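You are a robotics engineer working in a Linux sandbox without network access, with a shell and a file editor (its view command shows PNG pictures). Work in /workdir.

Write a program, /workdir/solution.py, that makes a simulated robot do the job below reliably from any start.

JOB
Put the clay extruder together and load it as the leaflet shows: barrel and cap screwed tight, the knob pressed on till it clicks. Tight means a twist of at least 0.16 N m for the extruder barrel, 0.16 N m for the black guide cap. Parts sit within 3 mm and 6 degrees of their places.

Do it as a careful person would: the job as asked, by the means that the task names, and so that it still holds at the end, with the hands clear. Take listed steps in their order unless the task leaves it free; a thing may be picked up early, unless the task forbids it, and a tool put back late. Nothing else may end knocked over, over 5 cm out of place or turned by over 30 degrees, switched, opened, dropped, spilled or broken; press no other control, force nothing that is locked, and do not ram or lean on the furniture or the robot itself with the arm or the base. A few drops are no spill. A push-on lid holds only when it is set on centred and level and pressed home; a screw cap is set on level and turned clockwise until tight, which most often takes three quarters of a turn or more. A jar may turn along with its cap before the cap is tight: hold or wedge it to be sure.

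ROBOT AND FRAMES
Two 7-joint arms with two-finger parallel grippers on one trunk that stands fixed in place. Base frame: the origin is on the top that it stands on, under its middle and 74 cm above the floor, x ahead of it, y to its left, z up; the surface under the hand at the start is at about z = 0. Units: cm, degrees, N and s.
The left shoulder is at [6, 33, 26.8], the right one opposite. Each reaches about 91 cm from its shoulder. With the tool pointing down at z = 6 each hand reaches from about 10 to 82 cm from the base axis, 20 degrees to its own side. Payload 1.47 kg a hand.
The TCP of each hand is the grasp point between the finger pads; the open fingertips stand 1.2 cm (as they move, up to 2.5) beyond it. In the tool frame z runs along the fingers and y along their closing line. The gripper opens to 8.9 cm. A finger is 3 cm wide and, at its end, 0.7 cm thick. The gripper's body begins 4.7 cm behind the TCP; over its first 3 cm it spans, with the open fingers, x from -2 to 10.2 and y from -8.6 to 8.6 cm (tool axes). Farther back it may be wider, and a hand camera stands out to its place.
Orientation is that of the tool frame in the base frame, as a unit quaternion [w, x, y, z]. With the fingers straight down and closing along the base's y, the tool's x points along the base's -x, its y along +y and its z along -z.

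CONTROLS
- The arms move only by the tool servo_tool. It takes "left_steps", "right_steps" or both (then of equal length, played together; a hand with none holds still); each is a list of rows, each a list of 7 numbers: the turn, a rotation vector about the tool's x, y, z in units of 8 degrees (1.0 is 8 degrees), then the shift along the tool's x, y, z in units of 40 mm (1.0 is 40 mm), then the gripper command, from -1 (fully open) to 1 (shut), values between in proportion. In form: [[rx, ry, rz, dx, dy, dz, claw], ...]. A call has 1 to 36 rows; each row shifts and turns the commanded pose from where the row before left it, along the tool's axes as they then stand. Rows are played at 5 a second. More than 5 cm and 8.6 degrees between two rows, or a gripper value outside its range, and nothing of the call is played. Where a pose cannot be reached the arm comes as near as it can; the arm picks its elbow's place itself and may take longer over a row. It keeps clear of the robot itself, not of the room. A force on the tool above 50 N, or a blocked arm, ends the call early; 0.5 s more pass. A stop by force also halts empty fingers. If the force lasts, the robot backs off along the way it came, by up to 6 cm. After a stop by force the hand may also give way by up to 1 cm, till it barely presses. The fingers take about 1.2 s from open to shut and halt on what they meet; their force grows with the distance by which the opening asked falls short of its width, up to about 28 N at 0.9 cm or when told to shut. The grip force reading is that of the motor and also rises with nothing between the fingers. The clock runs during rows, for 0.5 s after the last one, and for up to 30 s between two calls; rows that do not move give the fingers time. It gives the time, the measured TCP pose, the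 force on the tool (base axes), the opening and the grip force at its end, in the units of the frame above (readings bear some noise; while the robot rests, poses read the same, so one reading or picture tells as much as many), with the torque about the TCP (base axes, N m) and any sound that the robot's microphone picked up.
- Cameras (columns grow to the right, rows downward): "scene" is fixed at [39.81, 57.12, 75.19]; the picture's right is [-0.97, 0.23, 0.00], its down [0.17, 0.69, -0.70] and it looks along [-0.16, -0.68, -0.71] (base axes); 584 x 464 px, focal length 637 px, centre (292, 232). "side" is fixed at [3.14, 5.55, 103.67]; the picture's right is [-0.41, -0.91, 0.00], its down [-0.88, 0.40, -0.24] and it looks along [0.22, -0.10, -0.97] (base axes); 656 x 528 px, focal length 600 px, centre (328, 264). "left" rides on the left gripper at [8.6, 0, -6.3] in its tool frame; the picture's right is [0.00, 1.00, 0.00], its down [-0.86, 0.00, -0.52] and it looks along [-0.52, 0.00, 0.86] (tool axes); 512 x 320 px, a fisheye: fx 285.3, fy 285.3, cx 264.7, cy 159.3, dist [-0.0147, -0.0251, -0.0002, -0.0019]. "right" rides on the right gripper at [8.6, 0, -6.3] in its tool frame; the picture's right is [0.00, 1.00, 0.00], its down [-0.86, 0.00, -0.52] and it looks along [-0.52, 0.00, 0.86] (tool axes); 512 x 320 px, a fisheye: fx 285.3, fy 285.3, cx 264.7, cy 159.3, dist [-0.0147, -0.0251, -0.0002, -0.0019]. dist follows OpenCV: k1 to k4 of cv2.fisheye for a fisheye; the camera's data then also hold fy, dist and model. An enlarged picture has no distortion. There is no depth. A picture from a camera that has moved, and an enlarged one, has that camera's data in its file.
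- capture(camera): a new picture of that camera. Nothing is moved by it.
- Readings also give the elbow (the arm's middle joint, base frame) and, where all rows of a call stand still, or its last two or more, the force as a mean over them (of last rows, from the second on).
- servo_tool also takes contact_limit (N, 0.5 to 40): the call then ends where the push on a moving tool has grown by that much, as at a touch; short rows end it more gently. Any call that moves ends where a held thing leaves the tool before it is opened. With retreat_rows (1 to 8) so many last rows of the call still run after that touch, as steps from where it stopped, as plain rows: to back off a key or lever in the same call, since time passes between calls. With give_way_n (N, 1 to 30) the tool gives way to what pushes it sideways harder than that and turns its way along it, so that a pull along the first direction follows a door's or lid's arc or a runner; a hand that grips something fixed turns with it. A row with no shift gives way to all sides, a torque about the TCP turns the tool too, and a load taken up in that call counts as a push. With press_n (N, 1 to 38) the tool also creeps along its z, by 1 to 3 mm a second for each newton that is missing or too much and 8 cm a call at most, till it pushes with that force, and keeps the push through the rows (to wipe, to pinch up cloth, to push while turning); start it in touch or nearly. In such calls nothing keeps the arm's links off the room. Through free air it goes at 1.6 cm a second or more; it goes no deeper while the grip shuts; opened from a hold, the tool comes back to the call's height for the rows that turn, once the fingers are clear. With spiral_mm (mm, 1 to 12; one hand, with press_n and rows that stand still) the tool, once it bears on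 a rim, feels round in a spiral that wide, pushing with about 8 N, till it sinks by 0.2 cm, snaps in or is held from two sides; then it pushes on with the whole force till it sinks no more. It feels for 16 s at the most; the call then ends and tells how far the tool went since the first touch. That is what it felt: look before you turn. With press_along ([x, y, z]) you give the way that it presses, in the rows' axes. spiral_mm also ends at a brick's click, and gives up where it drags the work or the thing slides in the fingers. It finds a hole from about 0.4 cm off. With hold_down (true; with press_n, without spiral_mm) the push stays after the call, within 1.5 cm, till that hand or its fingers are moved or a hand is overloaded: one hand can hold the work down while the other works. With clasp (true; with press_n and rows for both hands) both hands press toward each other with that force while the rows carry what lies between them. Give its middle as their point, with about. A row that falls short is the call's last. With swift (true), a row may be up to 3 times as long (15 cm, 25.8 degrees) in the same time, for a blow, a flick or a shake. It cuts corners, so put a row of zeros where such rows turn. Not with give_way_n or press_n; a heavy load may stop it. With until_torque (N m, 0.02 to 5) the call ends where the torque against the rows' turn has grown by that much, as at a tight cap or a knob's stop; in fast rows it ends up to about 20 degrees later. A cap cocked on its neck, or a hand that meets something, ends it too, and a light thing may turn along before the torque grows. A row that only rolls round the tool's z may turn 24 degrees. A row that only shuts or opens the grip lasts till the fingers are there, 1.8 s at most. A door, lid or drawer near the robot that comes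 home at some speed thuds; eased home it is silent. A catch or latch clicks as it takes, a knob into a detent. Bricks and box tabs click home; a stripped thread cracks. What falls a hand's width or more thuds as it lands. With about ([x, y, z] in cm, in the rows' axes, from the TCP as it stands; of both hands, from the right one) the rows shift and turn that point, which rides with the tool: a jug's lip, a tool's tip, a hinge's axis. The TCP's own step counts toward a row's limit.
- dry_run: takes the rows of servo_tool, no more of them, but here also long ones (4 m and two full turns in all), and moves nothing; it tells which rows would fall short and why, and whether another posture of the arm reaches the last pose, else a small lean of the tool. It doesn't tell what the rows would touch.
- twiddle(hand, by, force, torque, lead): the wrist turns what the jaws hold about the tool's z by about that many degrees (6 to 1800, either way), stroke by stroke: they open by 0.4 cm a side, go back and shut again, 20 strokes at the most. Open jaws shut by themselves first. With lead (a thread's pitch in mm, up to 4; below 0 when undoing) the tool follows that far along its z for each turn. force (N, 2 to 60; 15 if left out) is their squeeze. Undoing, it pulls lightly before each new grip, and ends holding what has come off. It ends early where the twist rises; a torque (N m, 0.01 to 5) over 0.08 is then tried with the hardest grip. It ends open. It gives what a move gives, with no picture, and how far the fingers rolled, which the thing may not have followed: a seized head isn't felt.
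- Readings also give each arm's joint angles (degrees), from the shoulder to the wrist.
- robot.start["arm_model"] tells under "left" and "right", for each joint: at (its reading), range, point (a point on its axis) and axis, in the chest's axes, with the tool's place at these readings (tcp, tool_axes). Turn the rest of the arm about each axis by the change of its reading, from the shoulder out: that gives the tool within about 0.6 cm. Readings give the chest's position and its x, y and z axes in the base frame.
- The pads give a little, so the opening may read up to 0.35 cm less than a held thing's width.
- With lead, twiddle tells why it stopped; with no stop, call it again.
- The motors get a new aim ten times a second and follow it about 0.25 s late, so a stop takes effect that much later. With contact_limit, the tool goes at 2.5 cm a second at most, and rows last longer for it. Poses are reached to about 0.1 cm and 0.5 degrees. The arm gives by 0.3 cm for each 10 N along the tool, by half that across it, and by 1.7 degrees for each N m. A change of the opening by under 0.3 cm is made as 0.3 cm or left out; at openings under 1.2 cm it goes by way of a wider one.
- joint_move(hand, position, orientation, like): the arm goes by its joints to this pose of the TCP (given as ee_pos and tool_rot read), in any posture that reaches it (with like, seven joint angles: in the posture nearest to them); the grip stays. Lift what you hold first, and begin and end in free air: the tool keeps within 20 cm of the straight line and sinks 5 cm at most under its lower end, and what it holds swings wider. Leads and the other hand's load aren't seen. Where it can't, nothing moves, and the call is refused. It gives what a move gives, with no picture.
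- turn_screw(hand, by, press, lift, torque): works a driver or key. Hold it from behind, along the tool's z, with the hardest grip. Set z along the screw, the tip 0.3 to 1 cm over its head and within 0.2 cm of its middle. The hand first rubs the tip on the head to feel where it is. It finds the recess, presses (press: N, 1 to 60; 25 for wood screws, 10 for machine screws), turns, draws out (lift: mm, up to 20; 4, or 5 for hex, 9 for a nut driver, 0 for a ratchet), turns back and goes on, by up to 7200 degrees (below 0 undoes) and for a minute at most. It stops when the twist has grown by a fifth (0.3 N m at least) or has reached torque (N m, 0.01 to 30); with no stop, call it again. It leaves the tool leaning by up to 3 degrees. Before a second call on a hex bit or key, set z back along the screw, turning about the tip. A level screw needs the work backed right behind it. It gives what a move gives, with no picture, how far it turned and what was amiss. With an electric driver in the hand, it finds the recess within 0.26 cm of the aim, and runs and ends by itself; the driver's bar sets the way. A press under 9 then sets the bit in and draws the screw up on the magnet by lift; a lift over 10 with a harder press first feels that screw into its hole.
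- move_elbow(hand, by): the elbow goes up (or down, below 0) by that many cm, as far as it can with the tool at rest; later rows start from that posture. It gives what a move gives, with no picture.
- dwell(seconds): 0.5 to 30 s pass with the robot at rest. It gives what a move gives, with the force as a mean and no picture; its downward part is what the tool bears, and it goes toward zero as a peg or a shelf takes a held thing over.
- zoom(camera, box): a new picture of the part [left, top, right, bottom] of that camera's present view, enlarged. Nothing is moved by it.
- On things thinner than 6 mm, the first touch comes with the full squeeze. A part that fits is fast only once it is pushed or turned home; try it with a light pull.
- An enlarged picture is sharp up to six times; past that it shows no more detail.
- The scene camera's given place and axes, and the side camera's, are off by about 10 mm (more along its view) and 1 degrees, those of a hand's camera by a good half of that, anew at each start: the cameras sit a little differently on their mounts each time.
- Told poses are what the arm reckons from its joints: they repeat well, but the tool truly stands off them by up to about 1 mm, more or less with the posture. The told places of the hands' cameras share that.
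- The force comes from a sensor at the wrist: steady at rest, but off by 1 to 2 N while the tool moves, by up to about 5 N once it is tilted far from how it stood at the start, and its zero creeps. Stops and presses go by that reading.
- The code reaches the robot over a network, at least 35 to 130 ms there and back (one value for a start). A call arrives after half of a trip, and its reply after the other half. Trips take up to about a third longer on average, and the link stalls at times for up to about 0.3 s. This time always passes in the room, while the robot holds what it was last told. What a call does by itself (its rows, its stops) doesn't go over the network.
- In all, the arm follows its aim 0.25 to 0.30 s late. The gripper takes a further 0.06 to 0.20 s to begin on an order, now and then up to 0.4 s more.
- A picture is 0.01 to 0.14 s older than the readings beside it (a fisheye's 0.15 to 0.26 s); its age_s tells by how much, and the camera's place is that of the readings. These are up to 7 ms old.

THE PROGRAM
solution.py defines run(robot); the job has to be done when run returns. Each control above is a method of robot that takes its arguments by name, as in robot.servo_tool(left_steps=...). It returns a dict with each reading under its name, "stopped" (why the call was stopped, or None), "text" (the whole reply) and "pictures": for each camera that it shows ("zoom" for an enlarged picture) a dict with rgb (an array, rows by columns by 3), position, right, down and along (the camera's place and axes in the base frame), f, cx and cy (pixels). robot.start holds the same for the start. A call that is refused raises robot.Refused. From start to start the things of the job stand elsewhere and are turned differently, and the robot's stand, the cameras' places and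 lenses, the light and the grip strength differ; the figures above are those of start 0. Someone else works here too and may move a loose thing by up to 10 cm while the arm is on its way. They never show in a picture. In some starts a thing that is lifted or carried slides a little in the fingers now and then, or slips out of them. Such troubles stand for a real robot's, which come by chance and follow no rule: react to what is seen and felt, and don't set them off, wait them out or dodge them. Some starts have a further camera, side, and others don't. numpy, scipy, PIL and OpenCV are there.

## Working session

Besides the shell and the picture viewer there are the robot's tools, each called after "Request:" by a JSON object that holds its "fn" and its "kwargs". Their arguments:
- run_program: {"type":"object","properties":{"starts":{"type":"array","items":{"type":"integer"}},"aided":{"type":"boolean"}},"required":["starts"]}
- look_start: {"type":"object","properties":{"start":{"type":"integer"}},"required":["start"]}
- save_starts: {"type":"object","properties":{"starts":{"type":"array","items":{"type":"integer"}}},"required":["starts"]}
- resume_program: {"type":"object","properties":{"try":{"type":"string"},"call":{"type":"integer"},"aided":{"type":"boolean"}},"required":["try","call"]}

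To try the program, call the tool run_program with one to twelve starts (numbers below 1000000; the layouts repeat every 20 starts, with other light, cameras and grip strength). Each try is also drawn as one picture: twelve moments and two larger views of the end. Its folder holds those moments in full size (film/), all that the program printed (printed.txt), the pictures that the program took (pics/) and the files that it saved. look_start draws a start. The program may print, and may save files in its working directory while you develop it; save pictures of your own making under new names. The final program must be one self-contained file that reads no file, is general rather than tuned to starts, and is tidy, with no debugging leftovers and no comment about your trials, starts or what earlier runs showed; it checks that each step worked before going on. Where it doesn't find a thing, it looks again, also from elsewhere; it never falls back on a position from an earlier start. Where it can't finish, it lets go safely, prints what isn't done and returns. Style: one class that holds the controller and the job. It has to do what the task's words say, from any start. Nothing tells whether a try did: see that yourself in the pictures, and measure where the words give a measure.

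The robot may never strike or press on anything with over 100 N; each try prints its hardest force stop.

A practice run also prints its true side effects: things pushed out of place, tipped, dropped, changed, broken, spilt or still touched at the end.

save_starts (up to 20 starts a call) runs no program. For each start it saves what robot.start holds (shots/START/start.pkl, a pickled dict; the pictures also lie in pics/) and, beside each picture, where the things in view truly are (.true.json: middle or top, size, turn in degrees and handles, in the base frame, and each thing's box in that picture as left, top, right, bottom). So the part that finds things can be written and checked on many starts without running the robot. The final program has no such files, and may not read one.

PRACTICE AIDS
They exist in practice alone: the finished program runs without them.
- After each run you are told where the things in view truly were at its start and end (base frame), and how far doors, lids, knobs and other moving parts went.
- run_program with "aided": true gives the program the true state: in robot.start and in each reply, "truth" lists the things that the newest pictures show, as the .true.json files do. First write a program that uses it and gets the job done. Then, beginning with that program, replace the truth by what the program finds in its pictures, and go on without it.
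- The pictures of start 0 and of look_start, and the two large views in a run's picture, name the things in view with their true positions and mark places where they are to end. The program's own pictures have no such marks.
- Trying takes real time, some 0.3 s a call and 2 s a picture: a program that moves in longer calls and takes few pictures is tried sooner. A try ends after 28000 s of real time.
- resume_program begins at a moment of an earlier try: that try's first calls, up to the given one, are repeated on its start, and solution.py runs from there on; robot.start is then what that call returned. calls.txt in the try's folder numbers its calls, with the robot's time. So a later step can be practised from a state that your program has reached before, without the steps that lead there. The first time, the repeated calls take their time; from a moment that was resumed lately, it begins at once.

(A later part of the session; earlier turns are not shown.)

```bash
cd /workdir && ls && wc -l src/*.py && cat build.sh && cat src/a_head.py src/b_parts.py
```

```text
build.sh
dev
pics
runs
shots
solution.py
src
start0
tmp
  113 src/a_head.py
  115 src/b_parts.py
  378 src/c_motion.py
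  415 src/d_vision.py
  190 src/e_look.py
  262 src/f_handle.py
  189 src/g_job.py
 1662 total
#!/bin/sh
# build.sh [dev hook]: join the sources into solution.py
cd /workdir; cat src/*.py $1 > solution.py; python3 -c "import solution"
"""Put the clay extruder together and load it, in the order of its leaflet.

Units are cm, degrees, N and N m. A pose is a 4 x 4 matrix in the base frame; a
part's own frame has its origin under its middle and its z along its axis.
"""
import heapq
from contextlib import suppress
from itertools import islice, product
from types import SimpleNamespace

import cv2
import numpy as np
from scipy.spatial import ConvexHull
from scipy.spatial.transform import Rotation

HANDS = ("left", "right")
OTHER = {"left": "right", "right": "left"}
UP = np.array([0.0, 0.0, 1.0])
WIDE_OPEN = 8.88
TRAVEL_FLOOR = 8.0  # hands and loads travel above every loose thing
WORK_RADIUS = 56.0  # how far from the stand a loose thing is looked for
HOVER = 11.0  # how far above a grip the hand takes its first look
DESCENT = (HOVER, 5, 2.5, 0)
LEEWAY = 1.8  # how much wider than a thing the fingers open
TIGHT = 0.26  # the twist to which threads are tightened, well over the 0.16 N m asked for
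ATTEMPTS = 10  # for each part


class Trouble(Exception):
    """A step did not go as it should."""


def pose(shift=(0, 0, 0), turn=(0, 0, 0)):
    """The pose with this origin and this rotation vector."""
    matrix = np.eye(4)
    matrix[:3, :3] = Rotation.from_rotvec(np.radians(turn)).as_matrix()
    matrix[:3, 3] = shift
    return matrix


def turn_of(matrix):
    """The rotation vector of a pose."""
    return Rotation.from_matrix(matrix[..., :3, :3]).as_rotvec(degrees=True)


def apply(matrix, points):
    """Points carried by a pose, or by each of a stack of poses."""
    return points @ np.swapaxes(matrix[..., :3, :3], -1, -2) + matrix[..., None, :3, 3]


def moved(matrix, shift):
    """A pose shifted along the base's axes."""
    return pose(shift) @ matrix


def raised(tool, height):
    """A tool pose that much higher, reached without moving along the fingers' closing line."""
    way = UP - tool[:3, 1] * tool[2, 1]
    return moved(tool, way * height / way[2])


def unit(vector):
    return vector / np.linalg.norm(vector)


def downward(point, yaw, tilt=0.0):
    """A tool pose with the fingers down, leant by tilt about their closing line."""
    return pose(point, (0, 0, yaw)) @ pose(turn=(0, 180 + tilt, 0))


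def heading(vector):
    return np.degrees(np.arctan2(vector[1], vector[0]))


def lathe(*profile, centre=(0.0, 0.0), sides=64):
    """Corners of the convex body of revolution through these (radius, height)."""
    angle = np.linspace(0, 2 * np.pi, sides, endpoint=False)
    return np.vstack([np.c_[centre[0] + r * np.cos(angle), centre[1] + r * np.sin(angle),
                            np.full(len(angle), z)] for r, z in profile])


def slab(xs, ys, zs, corner=0.06):
    """Corners of a box whose upright edges are rounded."""
    ring = lathe((corner, 0.0), sides=32)[:, :2]
    ring += np.where(ring >= 0, [xs[1] - corner, ys[1] - corner], [xs[0] + corner, ys[0] + corner])
    return np.vstack([np.c_[ring, np.full(len(ring), z)] for z in zs])


def prism(at, half=(0.0, 0.0), rounding=0.0, heights=(0.0, 1.0), offset=0.0):
    """An upright obstacle: a rectangle round a pose's origin, grown by rounding."""
    axis = at[:2, 0] / np.linalg.norm(at[:2, 0])
    return [*(at[:2, 3] + offset * axis), *axis, *half, rounding, *heights]


def fingertip(opening):
    """How far the fingertips stand beyond the TCP; they swing on 5.5 cm links."""
    return np.sqrt(5.5 ** 2 - (opening / 2 - 0.9) ** 2) - 3.0


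# The right arm as spheres (link, x, y, z from its foot with all joints at zero, radius).
# The left arm is its mirror image.
ARM_SPHERES = np.array([
    (0, 0, 0, 3, 5.2), (0, 0, 0, 8, 5.2), (0, 0, 0, 13, 5.2), (0, 0, 0, 18, 5.2),
    (1, 0, 0, 23, 5.2), (1, 0, -1, 26.8, 5.5), (1, 0, 6.5, 26.8, 5.5),
    (2, 0, 7, 33, 5.5), (2, 0, 6, 40, 5.5), (2, 0, 0, 41, 5.5),
    (3, 0, 0, 48, 5.3), (3, 2, 0, 53, 5.3), (3, 5.25, 0, 56, 5.5),
    (4, 5.25, -6.5, 56, 5.2), (4, 1.5, -6, 61, 5), (4, -2.5, -5, 66, 5), (4, -2.5, 0, 66, 5),
    (4, -2.5, 0, 71, 4.8), (5, -2.5, 0, 76, 4.8), (5, -2.5, -3.5, 81, 4.4),
    (5, -2.5, -6, 86, 4.2), (5, -2.5, -6, 90.3, 4.4),
    (6, -2.5, 2, 90.3, 4.8), (6, -6.3, 0, 91.5, 4.6), (6, -10.1, 0, 93, 4.6)])
MAST_SPHERES = np.array([(-0.24 * (z - 12), 0, z, 2.8) for z in range(13, 110, 3)])
ROBOT_PRISMS = [prism(pose(), rounding=5.1, heights=(0, 10)),
                prism(pose(), (8.6, 2.3), 0.5, (9.5, 12.7), offset=-2.4)]
# The fixed trunk and the flange of an arm's foot, as far as they hide the table from a camera.
FLANGE_SPHERES = np.insert(lathe((5.2, 0.5), sides=22), 3, 1.1, axis=1)
TRUNK_SPHERES = np.array([(0, 0, z, 5.0) for z in (0, 3, 6, 8)] + [(x, 0, 11, 3.0) for x in (-6, -2, 2, 4.5)])


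def shape(colour, pieces, pinch=0.0, holds=(), rests=((0, 0),), marks=(), round_=True, coloured=None):
    """What is known of a thing.

    pieces are its convex solids, of which the first `coloured` have its colour; marks are flat
    outlines on it. pinch is how high above its foot the fingertips end when it is taken standing.
    holds are the places where it can be taken (height along its axis, width), and rests the ways
    in which it can lie (tilt, height of its origin); of both, the usual one comes first.
    """
    corners = np.vstack(pieces)
    spheres = []
    for piece in pieces:
        low, high = piece.min(axis=0), piece.max(axis=0)
        radius = (high - low).min() / 2
        steps = [np.linspace(a + radius, b - radius, int((b - a) / (2 * radius) + 0.95)) for a, b in zip(low, high)]
        centres = np.stack(np.meshgrid(*steps), axis=-1).reshape(-1, 3)
        if round_:
            spans = np.maximum(np.hypot(centres[:, :1], centres[:, 1:2]), 1e-6)
            centres[:, :2] *= np.minimum(1, (high[0] - radius) / spans)
        spheres.append(np.c_[centres, np.full(len(centres), radius)])
    faces = [np.unique(ConvexHull(piece).equations.round(4), axis=0) for piece in pieces]
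    return SimpleNamespace(colour=colour, pieces=pieces, marks=list(marks), pinch=pinch, holds=holds, rests=rests,
                           round=round_, coloured=coloured or len(pieces), corners=corners, faces=faces,
                           height=corners[:, 2].max(), spheres=np.vstack(spheres))


UNSEEN, WOOD, PALE, BLACK, BROWN, RED, ORANGE, GREEN, YELLOW, BLUE = range(10)
DISC = [lathe((1.7, 0), (1.8, 0.1), (1.8, 1.3), (1.7, 1.4))]
PLUG = [lathe((1.48, 0), (1.6, 0.12), (1.6, 2.3), (1.48, 2.42))]
SQUARE_HOLE = np.array([(x, y, 1.4) for x in (-0.6, 0.6) for y in (-0.6, 0.6)])
PLUG_HOLDS = ((1.2, 3.2), (2.2, 3.2))
PARTS = {
    "dish": shape(PALE, [np.vstack([slab((-5.37, 5.37), (-2.37, 2.37), (0,), 0.45),
                                    slab((-5.5, 5.5), (-2.5, 2.5), (0.2, 1.8), 0.58)])], 0.6, ((1.1, 5.0), (1.5, 5.0)),
                  marks=[slab((-5.24, -5.22), (-1.9, 1.9), (1.8,), 0.01)], round_=False),
    "die": shape(RED, DISC, 0.7, ((0.7, 3.6), (1.4, 3.6)), ((0, 0), (90, 1.8)), [SQUARE_HOLE]),
    "barrel": shape(PALE, [lathe((2.6, 0), (2.7, 0.1), (2.7, 2.04), (2.2, 2.5)),
                           lathe((2.2, 2.5), (2.2, 7.2), (2.12, 8.0))],
                    4.6, ((5.2, 4.4), (6.8, 4.4), (1.0, 5.4)), ((95, 2.85), (0, 0), (180, 8.0)),
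                    [lathe((1.7, 8.0)), lathe((2.24, 0))]),
    "brown plug": shape(BROWN, PLUG, 1.1, PLUG_HOLDS, ((0, 0), (90, 1.6))),
    "white plug": shape(PALE, PLUG, 1.1, PLUG_HOLDS, ((0, 0), (90, 1.6))),
    "plunger": shape(BLACK, [lathe((1.57, 0), (1.65, 0.08), (1.65, 1.07)), lathe((0.6, 1.07), (0.6, 5.9)),
                             lathe((0.4, 5.9), (0.4, 6.7), (0.3, 6.8))],
                     2.4, ((4.2, 1.2), (0.55, 3.3)), ((0, 0), (102, 1.84)), coloured=1),
    "cap": shape(BLACK, [lathe((2.75, 0), (2.8, 0.05), (2.8, 1.55), (2.75, 1.6))],
                 0.35, ((0.8, 5.6), (1.4, 5.6)), ((0, 0), (90, 2.8), (180, 1.6))),
    "knob": shape(ORANGE, [lathe((1.8, 0), (1.9, 0.1), (1.9, 1.48), (1.62, 1.97), (0.81, 2.14), (0.1, 2.2))],
                  0.25, ((0.8, 3.8), (1.3, 3.8)), ((0, 0), (90, 1.9), (180, 2.2))),
    "green die": shape(GREEN, DISC),
    "yellow die": shape(YELLOW, DISC),
    # The stand's origin is under its collar, and its x points to the post.
    "stand": shape(BLUE, [slab((-8.47, 6.17), (-4.975, 4.975), (0, 0.8)), slab((-1.1, 1.1), (-7.17, 7.17), (0, 0.62)),
                          slab((3.65, 5.78), (-1.52, 1.52), (0.8, 5.89)), slab((2.5, 5.78), (-1.52, 1.52), (4.88, 5.89)),
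                          lathe((3.19, 4.88), (3.19, 5.89)), lathe((2.14, 5.89), (2.14, 6.86), (2.09, 6.91)),
                          lathe((0.4, 0.62), (0.4, 0.9), centre=(0, 6.19)),
                          lathe((0.4, 0.62), (0.4, 0.9), centre=(0, -6.19))], round_=False, coloured=5),
}
LOOSE = [name for name in PARTS if name != "stand"]
REVERSIBLE = ("die", "brown plug", "white plug")
# Parts that are hollow below: radii that lie in the shade of the hollow, and last one on the rim round it.
HOLLOWS = {"cap": [*np.linspace(1.4, 2.2, 9), 2.55], "knob": [0.0, 0.15, 0.3, 1.0]}
# Where each part ends, in the stand's frame.
SEATS = {"dish": pose((-1.95, 0, 0.8)), "die": pose(UP * 6.32), "barrel": pose(UP * 6.0), "brown plug": pose(UP * 7.72),
         "white plug": pose(UP * 10.12), "plunger": pose(UP * 12.52), "cap": pose(UP * 13.2), "knob": pose(UP * 18.5)}
# How high a part's foot is where it first can touch the extruder, and where the fingers have taken it far enough.
ENTRIES = {"die": (6.9, 6.4), "barrel": (7.0, 6.5), "brown plug": (14.0, 13.5), "white plug": (14.0, 13.5),
           "plunger": (14.0, 12.55), "cap": (19.4, 13.75), "knob": (19.4, 18.62)}
# The barrel's tube as staves, so that a camera can look into its mouth.
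STAVE = np.array([(x, side * 0.2 * x, z) for x in (1.85, 2.1) for side in (-1, 1) for z in (0, 7.9)])
STAVES = [ConvexHull(apply(pose(turn=(0, 0, yaw)), STAVE)).equations for yaw in np.arange(0, 360, 22.5)]
# The leaflet's origin is the middle of its lower edge; its x points to its back.
LEAFLET = np.array([(x, y, z) for y in (-21, 21) for x, z in ((0, 0), (14.1, 26.5), (19.3, 26.5), (19.3, 0))])
# Colours as (red less green, blue less green, brightness), in logarithms and against the table's wood.
COLOURS = np.float32([
           (WOOD, 0, 0, 0), (WOOD, 0, 0, -0.4), (WOOD, -0.04, 0.06, 0), (PALE, -0.18, 0.26, 0.35),
           (PALE, -0.16, 0.22, 0.0), (BLACK, -0.2, 0.3, -0.6), (BLACK, -0.12, 0.2, -0.9),
           (BROWN, 0.27, 0.03, -0.33), (BROWN, 0.24, 0.04, -0.7), (RED, 0.5, 0.2, -0.3),
           (RED, 0.27, 0.2, -0.05), (RED, 0.55, 0.2, -0.7), (ORANGE, 0.37, -0.27, -0.1),
           (ORANGE, 0.25, -0.14, 0.05), (GREEN, -0.52, -0.05, -0.2), (YELLOW, 0, -0.36, 0.05),
           (BLUE, -0.46, 0.6, -0.15), (BLUE, -0.46, 0.6, -0.6)])
TINTS = np.float32([(1, 0, 1 / 3), (-1, -1, 1 / 3), (0, 1, 1 / 3)])
# Where each hand looks from above, as (hand, x, y, yaw).
STATIONS = {hand: [(hand, x, side * y, side * yaw) for x, y, yaw in
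                   ((30, 24, 0), (36, -4, 0), (20, 2, 0), (46, 12, 0), (34, 34, 60), (34, 0, 180), (20, 20, -60))]
            for hand, side in (("left", 1), ("right", -1))}


class Extruder:
    """Controller and job."""

    def __init__(self, robot):
        self.robot = robot
        self.state = robot.start
        self.random = np.random.default_rng(0)
        self.arms = {hand: self.read_arm(hand) for hand in HANDS}
        self.claws = {hand: -1.0 for hand in HANDS}
        self.loads = {hand: None for hand in HANDS}
        self.aims = {hand: self.tool(hand) for hand in HANDS}
        self.mounts = {hand: self.read_mount(hand) for hand in HANDS}
        self.stands = {}
        self.rays = {}
        self.lenses = {hand: self.view(hand, robot.start["pictures"][hand]) for hand in HANDS}
        self.busy = None
        self.balked = {hand: [] for hand in HANDS}
        self.stand = self.leaflet = None
        self.things = {}
        self.parted = {}  # where each thing last left the fingers
        self.fitted = {}
        self.open_floor = {(x, y, r + 2) for hand in HANDS for x, y, _, r in self.body(hand)}
        self.open_floor.update((*arm.foot[:2], 14) for arm in self.arms.values())
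```

```bash
cd /workdir && cat src/c_motion.py
```

```text
    # ---- kinematics ----

    def read_arm(self, hand):
        """One arm's joints, tool and spheres as they stand at the start."""
        start = self.robot.start
        model = start["arm_model"][hand]
        chest = pose(start["chest position"])
        chest[:3, :3] = np.array(start["chest axes"]).T
        axes = np.array(model["axis"]) @ chest[:3, :3].T
        axes /= np.linalg.norm(axes, axis=1, keepdims=True)
        tool = pose(model["tcp"], Rotation.from_matrix(np.array(model["tool_axes"]).T).as_rotvec(degrees=True))
        arm = SimpleNamespace(at=np.array(model["at"]), limits=np.array(model["range"]), axes=axes,
                              points=apply(chest, np.array(model["point"])), tool=chest @ tool)
        arm.foot = arm.points[0] * [1, 1, 0]
        upright = self.links(arm, np.zeros((1, 7)))[0, ARM_SPHERES[:, 0].astype(int)]
        centres = ARM_SPHERES[:, 1:4] * [1, -np.sign(arm.foot[1]), 1] + arm.foot
        arm.centres = apply(np.linalg.inv(upright), centres[:, None])
        return arm

    @staticmethod
    def links(arm, joints):
        """For each row of joint angles, how each link has moved since the start."""
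        frames = np.tile(np.eye(4), (len(joints), 8, 1, 1))
        turns = np.radians(joints - arm.at)[..., None] * arm.axes
        turns = Rotation.from_rotvec(turns.reshape(-1, 3)).as_matrix().reshape(-1, 7, 3, 3)
        frames[:, 1:, :3, :3] = turns
        frames[:, 1:, :3, 3] = arm.points - np.einsum("njab,jb->nja", turns, arm.points)
        for joint in range(1, 8):
            frames[:, joint] = frames[:, joint - 1] @ frames[:, joint]
        return frames

    def tools(self, hand, joints):
        arm = self.arms[hand]
        return self.links(arm, np.atleast_2d(joints))[:, 7] @ arm.tool

    def solve(self, hand, joints, goals, freedom=1.0, rounds=12):
        """Joint angles near those given that put the tool at the goals, and whether they do."""
        arm = self.arms[hand]
        joints = np.array(joints, float)
        for _ in range(rounds):
            frames = self.links(arm, joints)
            tool = frames[:, 7] @ arm.tool
            axes = np.einsum("njab,jb->nja", frames[:, :7, :3, :3], arm.axes)
            points = apply(frames[:, :7], arm.points[:, None])[:, :, 0]
            twist = turn_of(goals[..., :3, :3] @ np.swapaxes(tool[:, :3, :3], 1, 2))
            error = np.c_[goals[..., :3, 3] - tool[:, :3, 3], 30 * np.radians(twist)]
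            slope = np.concatenate([np.cross(axes, tool[:, None, :3, 3] - points), 30 * axes], axis=2)
            slope *= np.reshape(freedom, (-1, 1))
            pull = np.linalg.solve(np.swapaxes(slope, 1, 2) @ slope + np.eye(6), error[..., None])
            step = np.degrees(slope @ pull)[..., 0] * freedom
            joints += step * 30 / np.maximum(np.abs(step).max(axis=1, keepdims=True), 30)
        return joints, np.linalg.norm(error, axis=1) < 0.1

    def postures(self, hand, goals):
        """Several postures for each goal, with the elbow in different places."""
        arm = self.arms[hand]
        seeds = np.array([[-swivel, 0, swivel, 100, 0, wrist, 0]
                          for swivel, wrist in ((0, 80), (30, 80), (-30, 80), (60, 80), (-60, 80), (0, -20))])
        owner = np.repeat(np.arange(len(goals)), len(seeds))
        joints = np.tile(seeds, (len(goals), 1)).astype(float)
        wrists = goals[owner, :3, 3] - 24 * goals[owner, :3, 2] - arm.foot
        joints[:, 0] += heading(wrists.T) * arm.axes[0, 2]
        tool = self.tools(hand, joints)
        across = np.einsum("na,nab->bn", goals[owner, :3, 0], tool[:, :3, :2])
        joints[:, 6] = heading(across) * np.sign(arm.axes[6] @ arm.tool[:3, 2])
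        joints, _ = self.solve(hand, joints, goals[owner], np.array([1, 1, 0.15, 1, 1, 1, 1]), rounds=14)
        joints, reached = self.solve(hand, joints, goals[owner], rounds=4)
        joints = (joints + 180) % 360 - 180
        good = reached & (self.joint_room(hand, joints) > 0)
        return joints[good], owner[good]

    def joint_room(self, hand, joints):
        """Degrees left to the nearest joint limit, less a reserve."""
        limits = self.arms[hand].limits
        return np.minimum(joints - limits[:, 0], limits[:, 1] - joints).min(axis=-1) - 6

    # ---- clearance ----

    @staticmethod
    def hand_spheres(opening, load=None):
        """The gripper, its camera and its load as spheres (x, y, z, radius) in the tool frame."""
        tip, pad = fingertip(opening), opening / 2
        finger = [(x, pad + 0.4, tip - back, 0.5) for x in (-1.1, 0, 1.1) for back in (0.5, 1.6, 2.8)]
        finger += [(0, pad + 0.6, tip - 2, 1.0), (0, pad + 1, tip - 4.4, 1.5), (0, pad + 2.7, tip - 5.9, 1.3),
                   (0, pad + 3.7, tip - 6.3 - opening / 6, 1.5), (0.5, 2.7, -7, 2.9), (0, 1.8, -11.5, 3.8)]
        middle = [(0.5, 0, -7, 2.9), (0, 0, -16, 4.6), (-4.2, 0, -9.9, 2.5), (6, 0, -10.7, 1.3), (9.2, 0, -8.2, 2.5)]
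        spheres = np.vstack([finger, np.array(finger) * [1, -1, 1, 1], middle])
        if load is not None:
            filling = PARTS[load.name].spheres
            spheres = np.vstack([spheres, np.c_[apply(load.pose, filling[:, :3]), filling[:, 3]]])
        return spheres

    def arm_spheres(self, hand, joints):
        """Centres of one arm's spheres for each row of joint angles, and its tool poses."""
        arm = self.arms[hand]
        frames = self.links(arm, np.atleast_2d(joints))
        centres = apply(frames[:, ARM_SPHERES[:, 0].astype(int)], arm.centres)[:, :, 0]
        return centres, frames[:, 7] @ arm.tool

    def body(self, hand, folded=False):
        """One arm with its hand, as spheres where it now stands or where it would be folded up."""
        centres, tools = self.arm_spheres(hand, self.folds(hand)[0] if folded else self.joints(hand))
        spheres = self.hand_spheres(self.opening(hand))
        return np.vstack([np.c_[centres[0], ARM_SPHERES[:, 4]],
                          np.c_[apply(tools[0] if folded else self.tool(hand), spheres[:, :3]), spheres[:, 3]]])

    def prisms(self, skip=()):
        """Everything low that stands on the table, except what is named."""
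        found = list(ROBOT_PRISMS)
        if "feet" not in skip:  # the berth that the robot keeps round its arms' feet
            found += [prism(pose(arm.foot), rounding=radius, heights=(0, top))
                      for arm in self.arms.values() for radius, top in ((7.5, 15.5), (6.3, 30))]
        if self.stand is not None and "stand" not in skip:
            found += [prism(self.stand, (7.35, 5), 0, (0, 1.1), offset=-1.15),
                      prism(self.stand, (1.2, 7.2), 0, (0, 0.9)), prism(self.stand, (2.3, 1.6), 0, (0, 5.9), 3.5),
                      prism(self.stand, rounding=3.2, heights=(4.8, 6.9))]
            found += [piece for name, at in self.fitted.items() for piece in self.footprint(name, at)]
        for name, at in self.things.items():
            if name not in skip:
                found += self.footprint(name, at)
        return np.array(found)

    @staticmethod
    def footprint(name, at):
        """A part at a pose, as one prism for each of its convex pieces."""
        found = []
        for piece in PARTS[name].pieces:
            corners = apply(at, piece)
            middle, size, yaw = cv2.minAreaRect(corners[:, :2].astype(np.float32))
            rounding = min(size) / 2 if name != "dish" and abs(at[2, 2]) > 0.9 else 0.0
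            found.append(prism(pose((*middle, 0), (0, 0, yaw)), np.array(size) / 2 - rounding, rounding,
                               (corners[:, 2].min(), corners[:, 2].max())))
        return found

    def room(self):
        """Half planes round the area that the robot and the things have shown to be free of walls."""
        self.open_floor.update((*at[:2, 3].round(), 16) for at in self.things.values())
        ring = np.vstack([lathe((r, 0), centre=(x, y), sides=16)[:, :2] for x, y, r in self.open_floor])
        behind = np.array([-1.0, 0.0]) if self.stand is None else -self.stand[:2, 0]
        return ConvexHull(np.vstack([ring, ring + 40 * behind])).equations

    def gaps(self, hand, centres, radii, skip=(), floor=0.0):
        """For each set of spheres, its distance from each obstacle but the hand's own arm."""
        x, y, z = np.moveaxis(centres.astype(np.float32), -1, 0)
        found = [z - floor]
        for px, py, cos, sin, half_x, half_y, rounding, low, high in self.prisms(skip).astype(np.float32):
            along = np.abs((x - px) * cos + (y - py) * sin) - half_x
            across = np.abs((y - py) * cos - (x - px) * sin) - half_y
            side = np.hypot(np.maximum(along, 0), np.maximum(across, 0)) - rounding
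            found.append(np.hypot(np.maximum(side, 0), np.maximum(np.maximum(low - z, z - high), 0)))
        walls = self.room()
        found.append(2 - (centres[..., :2] @ walls[:, :2].T + walls[:, 2]).max(axis=-1))
        if self.leaflet is not None:
            faces = ConvexHull(apply(self.leaflet, LEAFLET)).equations
            found.append((centres @ faces[:, :3].T + faces[:, 3]).max(axis=-1) - 0.7)
        others = np.vstack([self.body(OTHER[hand], folded=OTHER[hand] == self.busy), MAST_SPHERES])
        squares = (centres ** 2).sum(-1)[..., None] - 2 * centres @ others[:, :3].T + (others[:, :3] ** 2).sum(-1)
        found.append((np.sqrt(np.maximum(squares, 0)) - others[:, 3]).min(axis=-1) - 1.0)
        return np.stack([(gap - radii).min(axis=-1) for gap in found], axis=-1)

    def arm_gaps(self, hand, joints, spheres):
        """Clearance of the arm's links from each obstacle, and of its far end from its own shoulder."""
        centres, tools = self.arm_spheres(hand, joints)
        link, radii = ARM_SPHERES[:, 0], ARM_SPHERES[:, 4]
        outer = self.gaps(hand, centres[:, link >= 2], radii[link >= 2] + 1, ["feet"], TRAVEL_FLOOR - 2)
        far = np.concatenate([centres[:, link >= 5], apply(tools, spheres[:, :3])], axis=1)
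        far_radii = np.r_[radii[link >= 5], spheres[:, 3]]
        spans = np.linalg.norm(far[:, :, None] - centres[:, None, link <= 2], axis=-1)
        return np.c_[outer, (spans - far_radii[:, None] - radii[link <= 2]).min(axis=(1, 2)) - 0.5]

    def travel_gaps(self, hand, joints):
        """Clearance of the whole arm with its load from each obstacle, as it must be kept on the way."""
        spheres = self.hand_spheres(self.opening(hand), self.loads[hand])
        floor = TRAVEL_FLOOR if self.leaflet is not None else 27.0
        centres = apply(self.tools(hand, joints), spheres[:, :3])
        return np.c_[self.arm_gaps(hand, joints, spheres), self.gaps(hand, centres, spheres[:, 3], floor=floor - 1.5)]

    # ---- planning ----

    def rank(self, hand, paths, costs, spheres, skip=(), least=0.2, tries=40):
        """Of several tool paths, those that this arm can follow: (cost, index, first posture), best first."""
        paths = np.asarray(paths)
        between = paths[:, :-1].copy()
        between[..., 3] = (between[..., 3] + paths[:, 1:, :, 3]) / 2
        centres = apply(np.concatenate([paths, between], axis=1), spheres[:, :3])
        gap = self.gaps(hand, centres, spheres[:, 3], skip, floor=-50).min(axis=(1, 2))
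        clear = (gap > least) & ((centres[..., 2] - spheres[:, 3]).min(axis=(1, 2)) > -0.05)
        costs = np.asarray(costs) + 2 * np.maximum(2 - gap, 0) ** 2
        for balked in self.balked[hand]:
            costs += 8 * (np.linalg.norm((paths - balked) * [4, 4, 4, 1], axis=(2, 3)).min(axis=1) < 3.5)
        kept = np.array([index for index in np.argsort(costs) if clear[index]][:tries], int)
        if not len(kept):
            return []
        joints, owner = self.postures(hand, paths[kept, -1])
        owner = kept[owner]
        gap, room = np.full(len(owner), np.inf), np.full(len(owner), np.inf)
        for stage in reversed(range(paths.shape[1] if len(owner) else 0)):
            joints, reached = self.solve(hand, joints, paths[owner, stage])
            gap = np.minimum(gap, self.arm_gaps(hand, joints, spheres).min(axis=1))
            room = np.minimum(room, np.where(reached, self.joint_room(hand, joints), -1))
            room = np.minimum(room, joints[:, 3] - 25)  # a stretched elbow steers badly
        cost = costs[owner] + 0.5 * np.maximum(3 - gap, 0) ** 2 + 0.01 * np.maximum(25 - room, 0) ** 2
        cost += 0.004 * np.abs(joints - self.joints(hand)).sum(axis=1) + 0.01 * np.abs(joints[:, [2, 4]]).sum(axis=1)
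        best = {}
        for row in np.argsort(cost):
            if gap[row] > 0 and room[row] > 0:
                best.setdefault(owner[row], (cost[row], owner[row], joints[row]))
        return list(best.values())

    def route(self, hand, goal):
        """Postures to pass through, each joined to the next by a clear straight line of the joints."""
        nodes = np.array([self.joints(hand), goal])
        ends = self.travel_gaps(hand, nodes)

        def clear(a, b):
            share = np.linspace(0, 1, int(np.abs(nodes[a] - nodes[b]).max() / 2) + 3)[:, None]
            line = nodes[a] + share * (nodes[b] - nodes[a])
            from_ends = np.abs(line[:, None] - nodes[:2]).max(axis=2)
            need = np.minimum((ends - 0.2 + from_ends[..., None] / 15).min(axis=1), 1.5)
            return (self.travel_gaps(hand, line) > need).all()

        if clear(0, 1):
            return [goal]
        tools = self.tools(hand, nodes)
        shifts = [(0, 0, 6), (0, 0, 14), (0, 0, 24), (8, 0, 12), (-8, 0, 12), (0, 10, 12), (0, -10, 12)]
        near, reached = self.solve(hand, np.repeat(nodes, len(shifts), axis=0),
                                   np.array([moved(tool, shift) for tool in tools for shift in shifts]))
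        middle = nodes.mean(axis=0)
        blends = middle + (nodes[1] - middle) * self.random.uniform(-1.1, 1.1, (120, 7))
        blends += self.random.normal(0, 1, (120, 7)) * [20, 20, 10, 25, 10, 20, 30]
        extra = np.vstack([near[reached], blends])
        extra = extra[(self.joint_room(hand, extra) > 0) & (self.travel_gaps(hand, extra).min(axis=1) > 0.3)]
        nodes = np.vstack([nodes, extra[:60]])
        lengths = np.linalg.norm((nodes[:, None] - nodes) * [1, 1, 1, 1, 0.7, 0.7, 0.3], axis=2)
        queue, done = [(0.0, 0.0, [0])], set()
        for _ in range(600):
            if not queue:
                break
            _, length, chain = heapq.heappop(queue)
            last = chain[-1]
            if last in done or (len(chain) > 1 and not clear(chain[-2], last)):
                continue
            if last == 1:
                return list(nodes[chain[1:]])
            done.add(last)
            for node in set(range(len(nodes))) - done:
                further = length + lengths[last, node] + 15
                heapq.heappush(queue, (further + 1.5 * lengths[node, 1], further, chain + [node]))
        return None

    # ---- moving ----

    def call(self, control, **arguments):
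        """Run a control and keep its readings."""
        try:
            reply = getattr(self.robot, control)(**arguments)
        except self.robot.Refused as refusal:
            raise Trouble(f"{control} was refused ({refusal})") from refusal
        if "left_ee_pos" in reply:
            self.state = reply
        return reply

    def tool(self, hand):
        w, x, y, z = self.state[hand + "_tool_rot"]
        return pose(self.state[hand + "_ee_pos"], Rotation.from_quat([x, y, z, w]).as_rotvec(degrees=True))

    def joints(self, hand):
        return np.array(self.state[hand + "_joint angles"])

    def opening(self, hand):
        return self.state[hand + "_opening"]

    def rest(self, seconds=0.5):
        self.call("dwell", seconds=seconds)

    def rows(self, hand, goal, stride):
        """Rows that take the tool to the goal in a straight line, stride cm at a time."""
        start = self.aims[hand]
        twist, shift = turn_of(np.linalg.inv(start) @ goal), goal[:3, 3] - start[:3, 3]
        count = int(max(np.linalg.norm(shift) / stride, np.linalg.norm(twist) / 6)) + 1
        axes = [(start @ pose(turn=twist * row / count))[:3, :3] for row in range(count)]
        return [[*(twist / count / 8).tolist(), *(shift @ turned / count / 4).tolist(), self.claws[hand]]
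                for turned in axes]

    def still(self, hand, count):
        return [[0.0] * 6 + [self.claws[hand]]] * count

    def play(self, hand, rows, **options):
        """Play rows; tells why they were stopped, if they were."""
        for first in range(0, len(rows), 36):
            stopped = self.call("servo_tool", **{hand + "_steps": rows[first:first + 36]}, **options)["stopped"]
            if stopped:
                return stopped
        return None

    def head_for(self, hand, goal, stride, **options):
        """Take the tool straight toward a pose; tells why it was stopped, if it was."""
        way = (goal - self.aims[hand])[:3, 3]
        stopped = self.play(hand, self.rows(hand, goal, stride) + self.still(hand, 1), **options)
        short = way * ((goal - self.tool(hand))[:3, 3] @ way) / (way @ way + 1e-9)
        self.aims[hand] = moved(goal, -short) if stopped else goal
        if self.distance(self.tool(hand), self.aims[hand]) > 0.3:
            self.aims[hand] = self.tool(hand)
        return stopped

    @staticmethod
    def distance(one, other):
        """How far two poses are apart, a degree counting as a millimetre."""
        miss = np.linalg.inv(one) @ other
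        return max(np.linalg.norm(miss[:3, 3]), 0.1 * np.linalg.norm(turn_of(miss)))

    def move(self, hand, goal, stride=3.0, **options):
        """Take the tool straight to a pose through free air."""
        for _ in range(3):
            stopped = self.head_for(hand, goal, stride, **options)
            if stopped:
                raise Trouble(f"the {hand} hand was {stopped}")
            if self.distance(self.tool(hand), goal) < 0.16:
                return
            self.aims[hand] = self.tool(hand)
        if self.distance(self.tool(hand), goal) > 0.4:
            self.balked[hand].append(goal)
            raise Trouble(f"the {hand} hand falls short")

    def set_opening(self, hand, opening):
        """Ask the fingers for an opening and wait till they rest."""
        self.claws[hand] = float(np.clip(1 - 2 * opening / WIDE_OPEN, -1, 1))
        self.play(hand, self.still(hand, 3))

    def travel(self, hand, goal):
        """Take the arm to a posture by a clear route, with the other arm out of the way."""
        if self.busy != hand:
            if self.busy is not None:
                self.park(self.busy)
            self.busy = hand
        return self.follow(hand, goal)

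    def follow(self, hand, goal):
        """Take the arm to a posture; tells whether there was a clear route that the robot would take."""
        route = self.route(hand, goal)
        return route is not None and all(self.swing(hand, posture) for posture in route)

    def swing(self, hand, goal, halvings=4):
        """Follow a line of the joints, halving it where the tool would curve or the robot refuses it."""
        start, share = self.joints(hand), np.linspace(0, 1, 9)[:, None]
        tools = self.tools(hand, start + share * (goal - start))
        points = tools[:, :3, 3]
        bow = np.linalg.norm(points - points[0] - share * (points[-1] - points[0]), axis=1).max()
        if bow < 4.5 or not halvings:
            x, y, z, w = Rotation.from_matrix(tools[-1, :3, :3]).as_quat().tolist()
            try:
                stopped = self.call("joint_move", hand=hand, position=points[-1].tolist(), orientation=[w, x, y, z],
                                    like=goal.tolist())["stopped"]
            except Trouble:
                if np.abs(goal - start).max() < 20 or not halvings:
                    return False
            else:
                self.aims[hand] = self.tool(hand) if stopped else tools[-1]
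                if stopped:
                    raise Trouble(f"the {hand} arm was stopped: {stopped}")
                return True
        return all(self.swing(hand, part, halvings - 1) for part in ((start + goal) / 2, goal))

    def folds(self, hand):
        """Postures in which an arm waits, high over its own foot."""
        arm = self.arms[hand]
        inward = -np.sign(arm.foot[1]) * arm.axes[0, 2]
        return np.array([[inward * swing, lean, 0, bend, 0, 60, np.clip(self.joints(hand)[6], -150, 150)]
                         for swing in (0, 12, 25) for lean, bend in ((-30, 75), (-20, 60))])

    def park(self, hand):
        folds = self.folds(hand)
        gaps = np.minimum(self.travel_gaps(hand, folds).min(axis=1), 2.5)
        if not any(self.follow(hand, folds[index]) for index in np.argsort(-gaps, kind="stable")):
            raise Trouble(f"the {hand} arm cannot fold up")
        if self.busy == hand:
            self.busy = None
```

```bash
cd /workdir && cat src/f_handle.py
```

```text
    # ---- taking and setting down ----

    @staticmethod
    def closing_lines(name, at):
        """The lines along which the fingers can shut on a thing, each with the thing's pose as it is then reckoned."""
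        poses = [at, at @ pose(UP * PARTS[name].height, (0, 180, 0))] if name in REVERSIBLE else [at]
        if name == "dish":
            return [(side * at[:3, 1], at @ pose(turn=(0, 0, end))) for end in (0, 180) for side in (1, -1)]
        if abs(at[2, 2]) > 0.8:
            there = max(poses, key=lambda there: there[2, 2])
            return [(unit(np.cross(there[:3, 2], way)), there) for way in lathe((1, 0), sides=24)]
        return [(unit(np.cross(UP, side * at[:3, 2])), there) for there in poses for side in (1, -1)]

    def grips(self, name, at, leans, hold):
        """Ways to grip a thing by one of its holds; leans are (tilt about the closing line, roll about its axis)."""
        part = PARTS[name]
        height, width = part.holds[hold]
        tip = fingertip(width)
        corners = np.array([(x, side * (width + LEEWAY + 1.4) / 2, tip) for x in (-1.55, 1.55) for side in (-1, 1)])
        found = []
        for (closing, there), (tilt, roll) in product(self.closing_lines(name, at), leans):
            standing = there[2, 2] > 0.8
            end = -3.6 * (name == "dish")  # the end that stays clear of the stand's ring
            spot = apply(there, np.array([[end, 0, part.pinch + 0.5 if standing and not hold else height]]))[0]
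            fingers = unit(closing * closing[2] - UP)
            tool = np.vstack([np.c_[np.cross(closing, fingers), closing, fingers, spot], (0, 0, 0, 1)])
            aside, depth = (1.2 * np.sin(np.radians(tilt)), 0.5) if abs(there[2, 2]) > 0.8 else (0, 1.2)
            tool = tool @ pose(turn=(0, tilt, 0)) @ pose((aside, 0, depth - tip))
            tool = there @ pose(turn=(0, 0, roll)) @ np.linalg.inv(there) @ tool
            tool = raised(tool, max(0.25 - apply(tool, corners)[:, 2].min(), 0))
            topward = tool[:3, 2] @ there[:3, 2] < -0.45
            if topward:  # the fingertips also have to clear what it is stood on
                lowest = apply(np.linalg.inv(there) @ tool, corners)[:, 2].min()
                tool = moved(tool, there[:3, 2] * max(0.25 - lowest, 0))
            load = SimpleNamespace(name=name, width=width, pose=np.linalg.inv(tool) @ there)
            x, y, z = apply(load.pose, part.corners).T
            if not ((np.abs(x) < 1.6) & (z < tip) & (np.abs(y) > width / 2 + 0.05) | (z < -4.2)).any():
                found.append(SimpleNamespace(
                    tool=tool, at=there, lean=(tilt, roll), hold=hold, topward=topward, load=load,
                    lowest=apply(tool, corners)[:, 2].min(),
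                    cost=abs(heading(np.cross(closing, UP))) / 120 + abs(tilt) / 30 + abs(roll) / 10))
        return found

    def plan_grips(self, name, at, leans, hold=0, least=0.2, topward=False):
        """Grips that an arm can make with that much room to spare, best first; topward ones come from its top."""
        grips = [grip for grip in self.grips(name, at, leans, hold) if grip.topward or not topward]
        paths = [[raised(grip.tool, height) for height in DESCENT] for grip in grips]
        width = PARTS[name].holds[hold][1]
        spheres = np.unique(np.vstack([self.hand_spheres(width), self.hand_spheres(width + LEEWAY)]), axis=0)
        plans = []
        for hand in HANDS if grips else ():
            for cost, index, posture in self.rank(hand, paths, [grip.cost for grip in grips], spheres, [name], least):
                plans.append(SimpleNamespace(cost=cost + 1.5 * (hand != self.busy), hand=hand, grip=grips[index],
                                             posture=posture))
        return sorted(plans, key=lambda plan: plan.cost)

    def plan_rests(self, hand, load, standing, wanted=8):
        """Ways to stand or lay a held thing where the next grip does better, as (plans, the thing's poses)."""
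        name = load.name
        grid = np.array([(x, y, 0.0) for x in range(16, 50, 3) for y in range(-36, 37, 3)])
        free = self.gaps(hand, grid[:, None] + UP, np.zeros(1), [name], floor=-50).min(axis=1)
        here = self.things.get(name, self.tool(hand))[:3, 3]
        spots = []
        for spot in grid[np.argsort(np.maximum(12 - free, 0) + 0.08 * np.linalg.norm(grid - here, axis=1))]:
            if len(spots) < 8 and all(np.linalg.norm(spot - other) > 5 for other in spots):
                spots.append(spot)
        rests = [(index * 0.3, at) for index, spot in enumerate(spots) for at in self.ways_to_rest(load, spot, standing)]
        if not rests:
            return [], []
        costs, rests = zip(*rests)
        paths = [[moved(rest, UP * (height + 0.1)) @ np.linalg.inv(load.pose) for height in DESCENT] for rest in rests]
        plans = self.rank(hand, paths, costs, self.hand_spheres(load.width + LEEWAY, load), [name], 0.6, tries=70)
        leans = [(0 if standing else 55 if name == "plunger" else 45, 0)]
        onward = ((plan, self.plan_grips(name, rests[plan[1]], leans, least=1.5, topward=True)) for plan in plans[:30])
        found = islice(((plan[0] + grips[0].cost, *plan[1:]) for plan, grips in onward if grips), wanted)
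        return sorted(found, key=lambda plan: plan[0]), rests

    @staticmethod
    def ways_to_rest(load, spot, standing):
        """A load's poses when it stands at a spot, or lies there with the hand on its upper side."""
        part = PARTS[load.name]
        across = np.cross(load.pose[1, :3], UP)
        spin = heading(across * np.copysign(1, across @ load.pose[2, :3]))
        for tilt, height in [(0, 0)] if standing else [rest for rest in part.rests if rest[0] % 180]:
            for yaw in range(0, 360, 30):
                at = pose(spot + UP * height, (0, 0, yaw)) @ pose(turn=(0, tilt, 0)) @ pose(turn=(0, 0, -spin))
                yield moved(at, -at[:3, 2] * part.height / 2 * [1, 1, 0])

    def choose_grip(self, name):
        """Grips from straight above if the thing stands and there is room; else grips to set it down better."""
        at = self.things[name]
        tilts = [(tilt, 0) for tilt in (0, 15, -15, 35, -35, 45, -45, 55)]
        rolls = list(product((0, 20, -20, 45, -45), (0, 12, -12, 24, -24) if abs(at[2, 2]) <= 0.8 else (0,)))
        if at[2, 2] < -0.8:  # only a slanting grip can lay down what stands on its head
            tilts = rolls = [(45, 0), (-45, 0), (55, 0)]
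        # Each option: the detour that it means, its leans, its hold, and whether the thing is then stood or laid.
        options = [(0, [(0, 0)], 0, ())] if at[2, 2] > 0.99 or self.at_stand(name, at) else []
        options += [(5, tilts, 0, (True,)), (10, tilts, 0, (False,))]
        options += [(15, rolls, hold, (True, False)) for hold in range(len(PARTS[name].holds))]
        chosen = []
        for detour, leans, hold, ends in options:
            if any(cost < detour + 4 for cost, _ in chosen):
                break
            plans = self.plan_grips(name, at, leans, hold, topward=ends == (True,))[:12]
            useful = (plan for plan in plans
                      if not ends or any(self.plan_rests(plan.hand, plan.grip.load, end, 1)[0] for end in ends))
            chosen += [(plan.cost + detour, plan) for plan in islice(useful, 3)]
        if not chosen:
            raise Trouble(f"no grip reaches the {name}")
        return [plan for _, plan in sorted(chosen, key=lambda choice: choice[0])]

    def approach(self, name):
        """Bring a hand over a thing, till the thing is seen to lie as the grip supposes; gives the hand and the grip."""
        for _ in range(5):
            if name not in self.things:
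                self.search(name)
            plans = self.choose_grip(name)
            plan = next((plan for plan in plans[:6] if self.travel(plan.hand, plan.posture)), None)
            if plan is None:
                raise Trouble(f"no arm finds a way to the {name}")
            hand = plan.hand
            self.set_opening(hand, plan.grip.load.width + LEEWAY)
            if self.on_table(name, self.things[name]) is None:
                return hand, plan.grip
            before, view = self.things[name], self.capture(hand)
            self.update([view])
            self.label(view)
            match, self.things[name] = self.judge(name, [view], self.things[name], thorough=True)
            self.trace("hover", name, plan, match)
            if match is not None and match < 0.5:
                del self.things[name]
            elif name in HOLLOWS and name in self.parted and self.turned_over(hand, name, self.things[name]):
                self.things[name] = self.things[name] @ pose(UP * PARTS[name].height, (0, 180, 0))
            elif self.near(name, self.things[name], before):
                grip = self.regrip(plan.grip)
                path = [raised(grip.tool, height) for height in DESCENT]
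                if self.rank(hand, [path], [0], self.hand_spheres(self.opening(hand)), [name], least=0.0):
                    return hand, grip
        raise Trouble(f"the {name} does not stay where it is seen")

    @staticmethod
    def near(name, at, other):
        """Whether two poses of a thing fill nearly the same space."""
        spheres = PARTS[name].spheres[:, :3]
        return np.linalg.norm(apply(at, spheres)[:, None] - apply(other, spheres), axis=2).min(axis=1).max() < 1.5

    def regrip(self, grip):
        """The grip like this one, for the thing's pose as now known."""
        name, (tilt, roll) = grip.load.name, grip.lean
        return min(self.grips(name, self.things[name], [(tilt, roll), (tilt, -roll)], grip.hold),
                   key=lambda other: np.abs(other.tool - grip.tool).sum() - other.at[:3, 2] @ grip.at[:3, 2])

    def grasp(self, name):
        """Shut the fingers of a hand on a thing; gives that hand."""
        hand, grip = self.approach(name)
        top = apply(grip.at, PARTS[name].corners)[:, 2].max()
        self.move(hand, raised(grip.tool, top + 1 - grip.lowest), contact_limit=10)
        self.things[name], quality = self.inspect(hand, name, self.things[name])
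        if quality < 0.22 or not self.near(name, self.things[name], grip.at):
            if self.on_table(name, grip.at) is None:
                del self.things[name]
            raise Trouble(f"the {name} is not under the hand")
        grip = self.regrip(grip)
        self.move(hand, raised(grip.tool, top + 0.5 - grip.lowest))
        self.move(hand, grip.tool, stride=0.4, contact_limit=5)
        self.set_opening(hand, 0)
        miss = (np.linalg.inv(grip.tool) @ self.tool(hand))[:3, 3] * [1, 0, 1]  # the fingers centre what they grip
        self.loads[hand] = SimpleNamespace(name=name, width=grip.load.width, pose=moved(grip.load.pose, -miss))
        del self.things[name]
        self.confirm_hold(hand)
        return hand

    def take(self, name):
        """Pick a thing up; gives the hand that holds it."""
        hand = self.grasp(name)
        start = self.aims[hand]
        self.move(hand, raised(start, HOVER), stride=1.5)
        if not self.feel(hand):
            self.sink(hand, start, 0.5, 4)
            self.let_go(hand, HOVER)
            raise Trouble(f"what the fingers took does not look like the {name}")
        return hand

    def carried(self, hand):
        """The pose of a hand's load."""
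        return self.tool(hand) @ self.loads[hand].pose

    def holds(self, hand):
        """Whether the fingers stand as far apart as their load is wide."""
        return abs(self.opening(hand) + 0.1 - self.loads[hand].width) < 0.4

    def confirm_hold(self, hand):
        if not self.holds(hand):
            raise Trouble(f"the {self.loads[hand].name} has slipped out")

    def in_fingers(self, name, view, held):
        """A held thing's pose in the tool frame as a picture shows it, though it may have slid; and how well it fits."""
        def refined(start, slack, reach):
            spreads = (slack, 0.05, slack, 0.3, 15 * slack, 3 if name == "die" else 0.3)
            at, quality = self.refine(name, view, start, spreads, reach, [("stand", self.stand)], view.tool)
            at = np.linalg.inv(view.tool) @ at
            return quality - slack / 3 - 0.05 * self.distance(at, held) ** 2, at

        starts = [moved(view.tool @ pose(turn=(0, tilt, 0)) @ held, UP * -slide)
                  for slide, tilt in product((0, 0.35, 0.7, 1.05), (0, -5, 5))]
        fits = sorted((refined(start, 0.3, 0.3) for start in starts), key=lambda fit: -fit[0])
        fits = [refined(view.tool @ at, 0.3, 0.15) for _, at in fits[:3]] + [refined(view.tool @ held, 0.05, 0.1)]
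        return max(fits, key=lambda fit: fit[0])

    def feel(self, hand):
        """Measure how the hand now holds its load; tells whether the load is seen."""
        load = self.loads[hand]
        self.confirm_hold(hand)
        view = self.zoom(hand, apply(self.carried(hand), PARTS[load.name].corners))
        quality, held = self.in_fingers(load.name, view, load.pose)
        self.trace("feel", hand, view, load.pose, [(quality, held)] * 2)
        if quality > 0.2:
            load.pose = held
        return quality > 0.2

    def sink(self, hand, goal, stride, limit):
        """Take the tool slowly toward a pose till a touch stops it twice; gives how far it is left above it."""
        for _ in range(4):
            before = self.tool(hand)
            stopped = self.head_for(hand, goal, stride, contact_limit=limit)
            if "force" not in (stopped or "") or self.distance(before, self.tool(hand)) < 0.15:
                break
        self.trace("sink", hand, goal, stopped)
        return self.tool(hand)[2, 3] - goal[2, 3]

    def let_go(self, hand, rise):
        """Open the fingers and lift the hand off its load."""
        load = self.loads[hand]
        self.parted[load.name], self.loads[hand] = self.carried(hand), None
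        self.set_opening(hand, max(load.width, self.opening(hand)) + LEEWAY)
        self.move(hand, moved(self.aims[hand], UP * rise), stride=1.5)

    def set_down(self, hand):
        """Stand the held thing on a free spot of the table, or else lay it there."""
        load = self.loads[hand]
        plans, rests = self.plan_rests(hand, load, standing=True)
        if not plans:
            plans, rests = self.plan_rests(hand, load, standing=False)
        rest = rests[self.reach(hand, plans)]
        self.rest()
        self.feel(hand)
        goal = rest @ np.linalg.inv(load.pose)
        self.head_for(hand, moved(goal, UP * 0.6), 1.5, contact_limit=10)
        self.confirm_hold(hand)
        if self.sink(hand, moved(goal, UP * -0.3), 0.06, 3) < 0.7:
            self.things[load.name] = rest
        self.let_go(hand, HOVER)

    def fetch(self, name):
        """Get a thing into a hand that holds it from above; gives the hand."""
        for _ in range(6):
            hand = self.busy if self.loads[self.busy] else self.take(name)
            if self.loads[hand].pose[2, 2] < -np.cos(np.radians(8)):
                return hand
            self.set_down(hand)
        raise Trouble(f"the {name} cannot be taken from above")
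```

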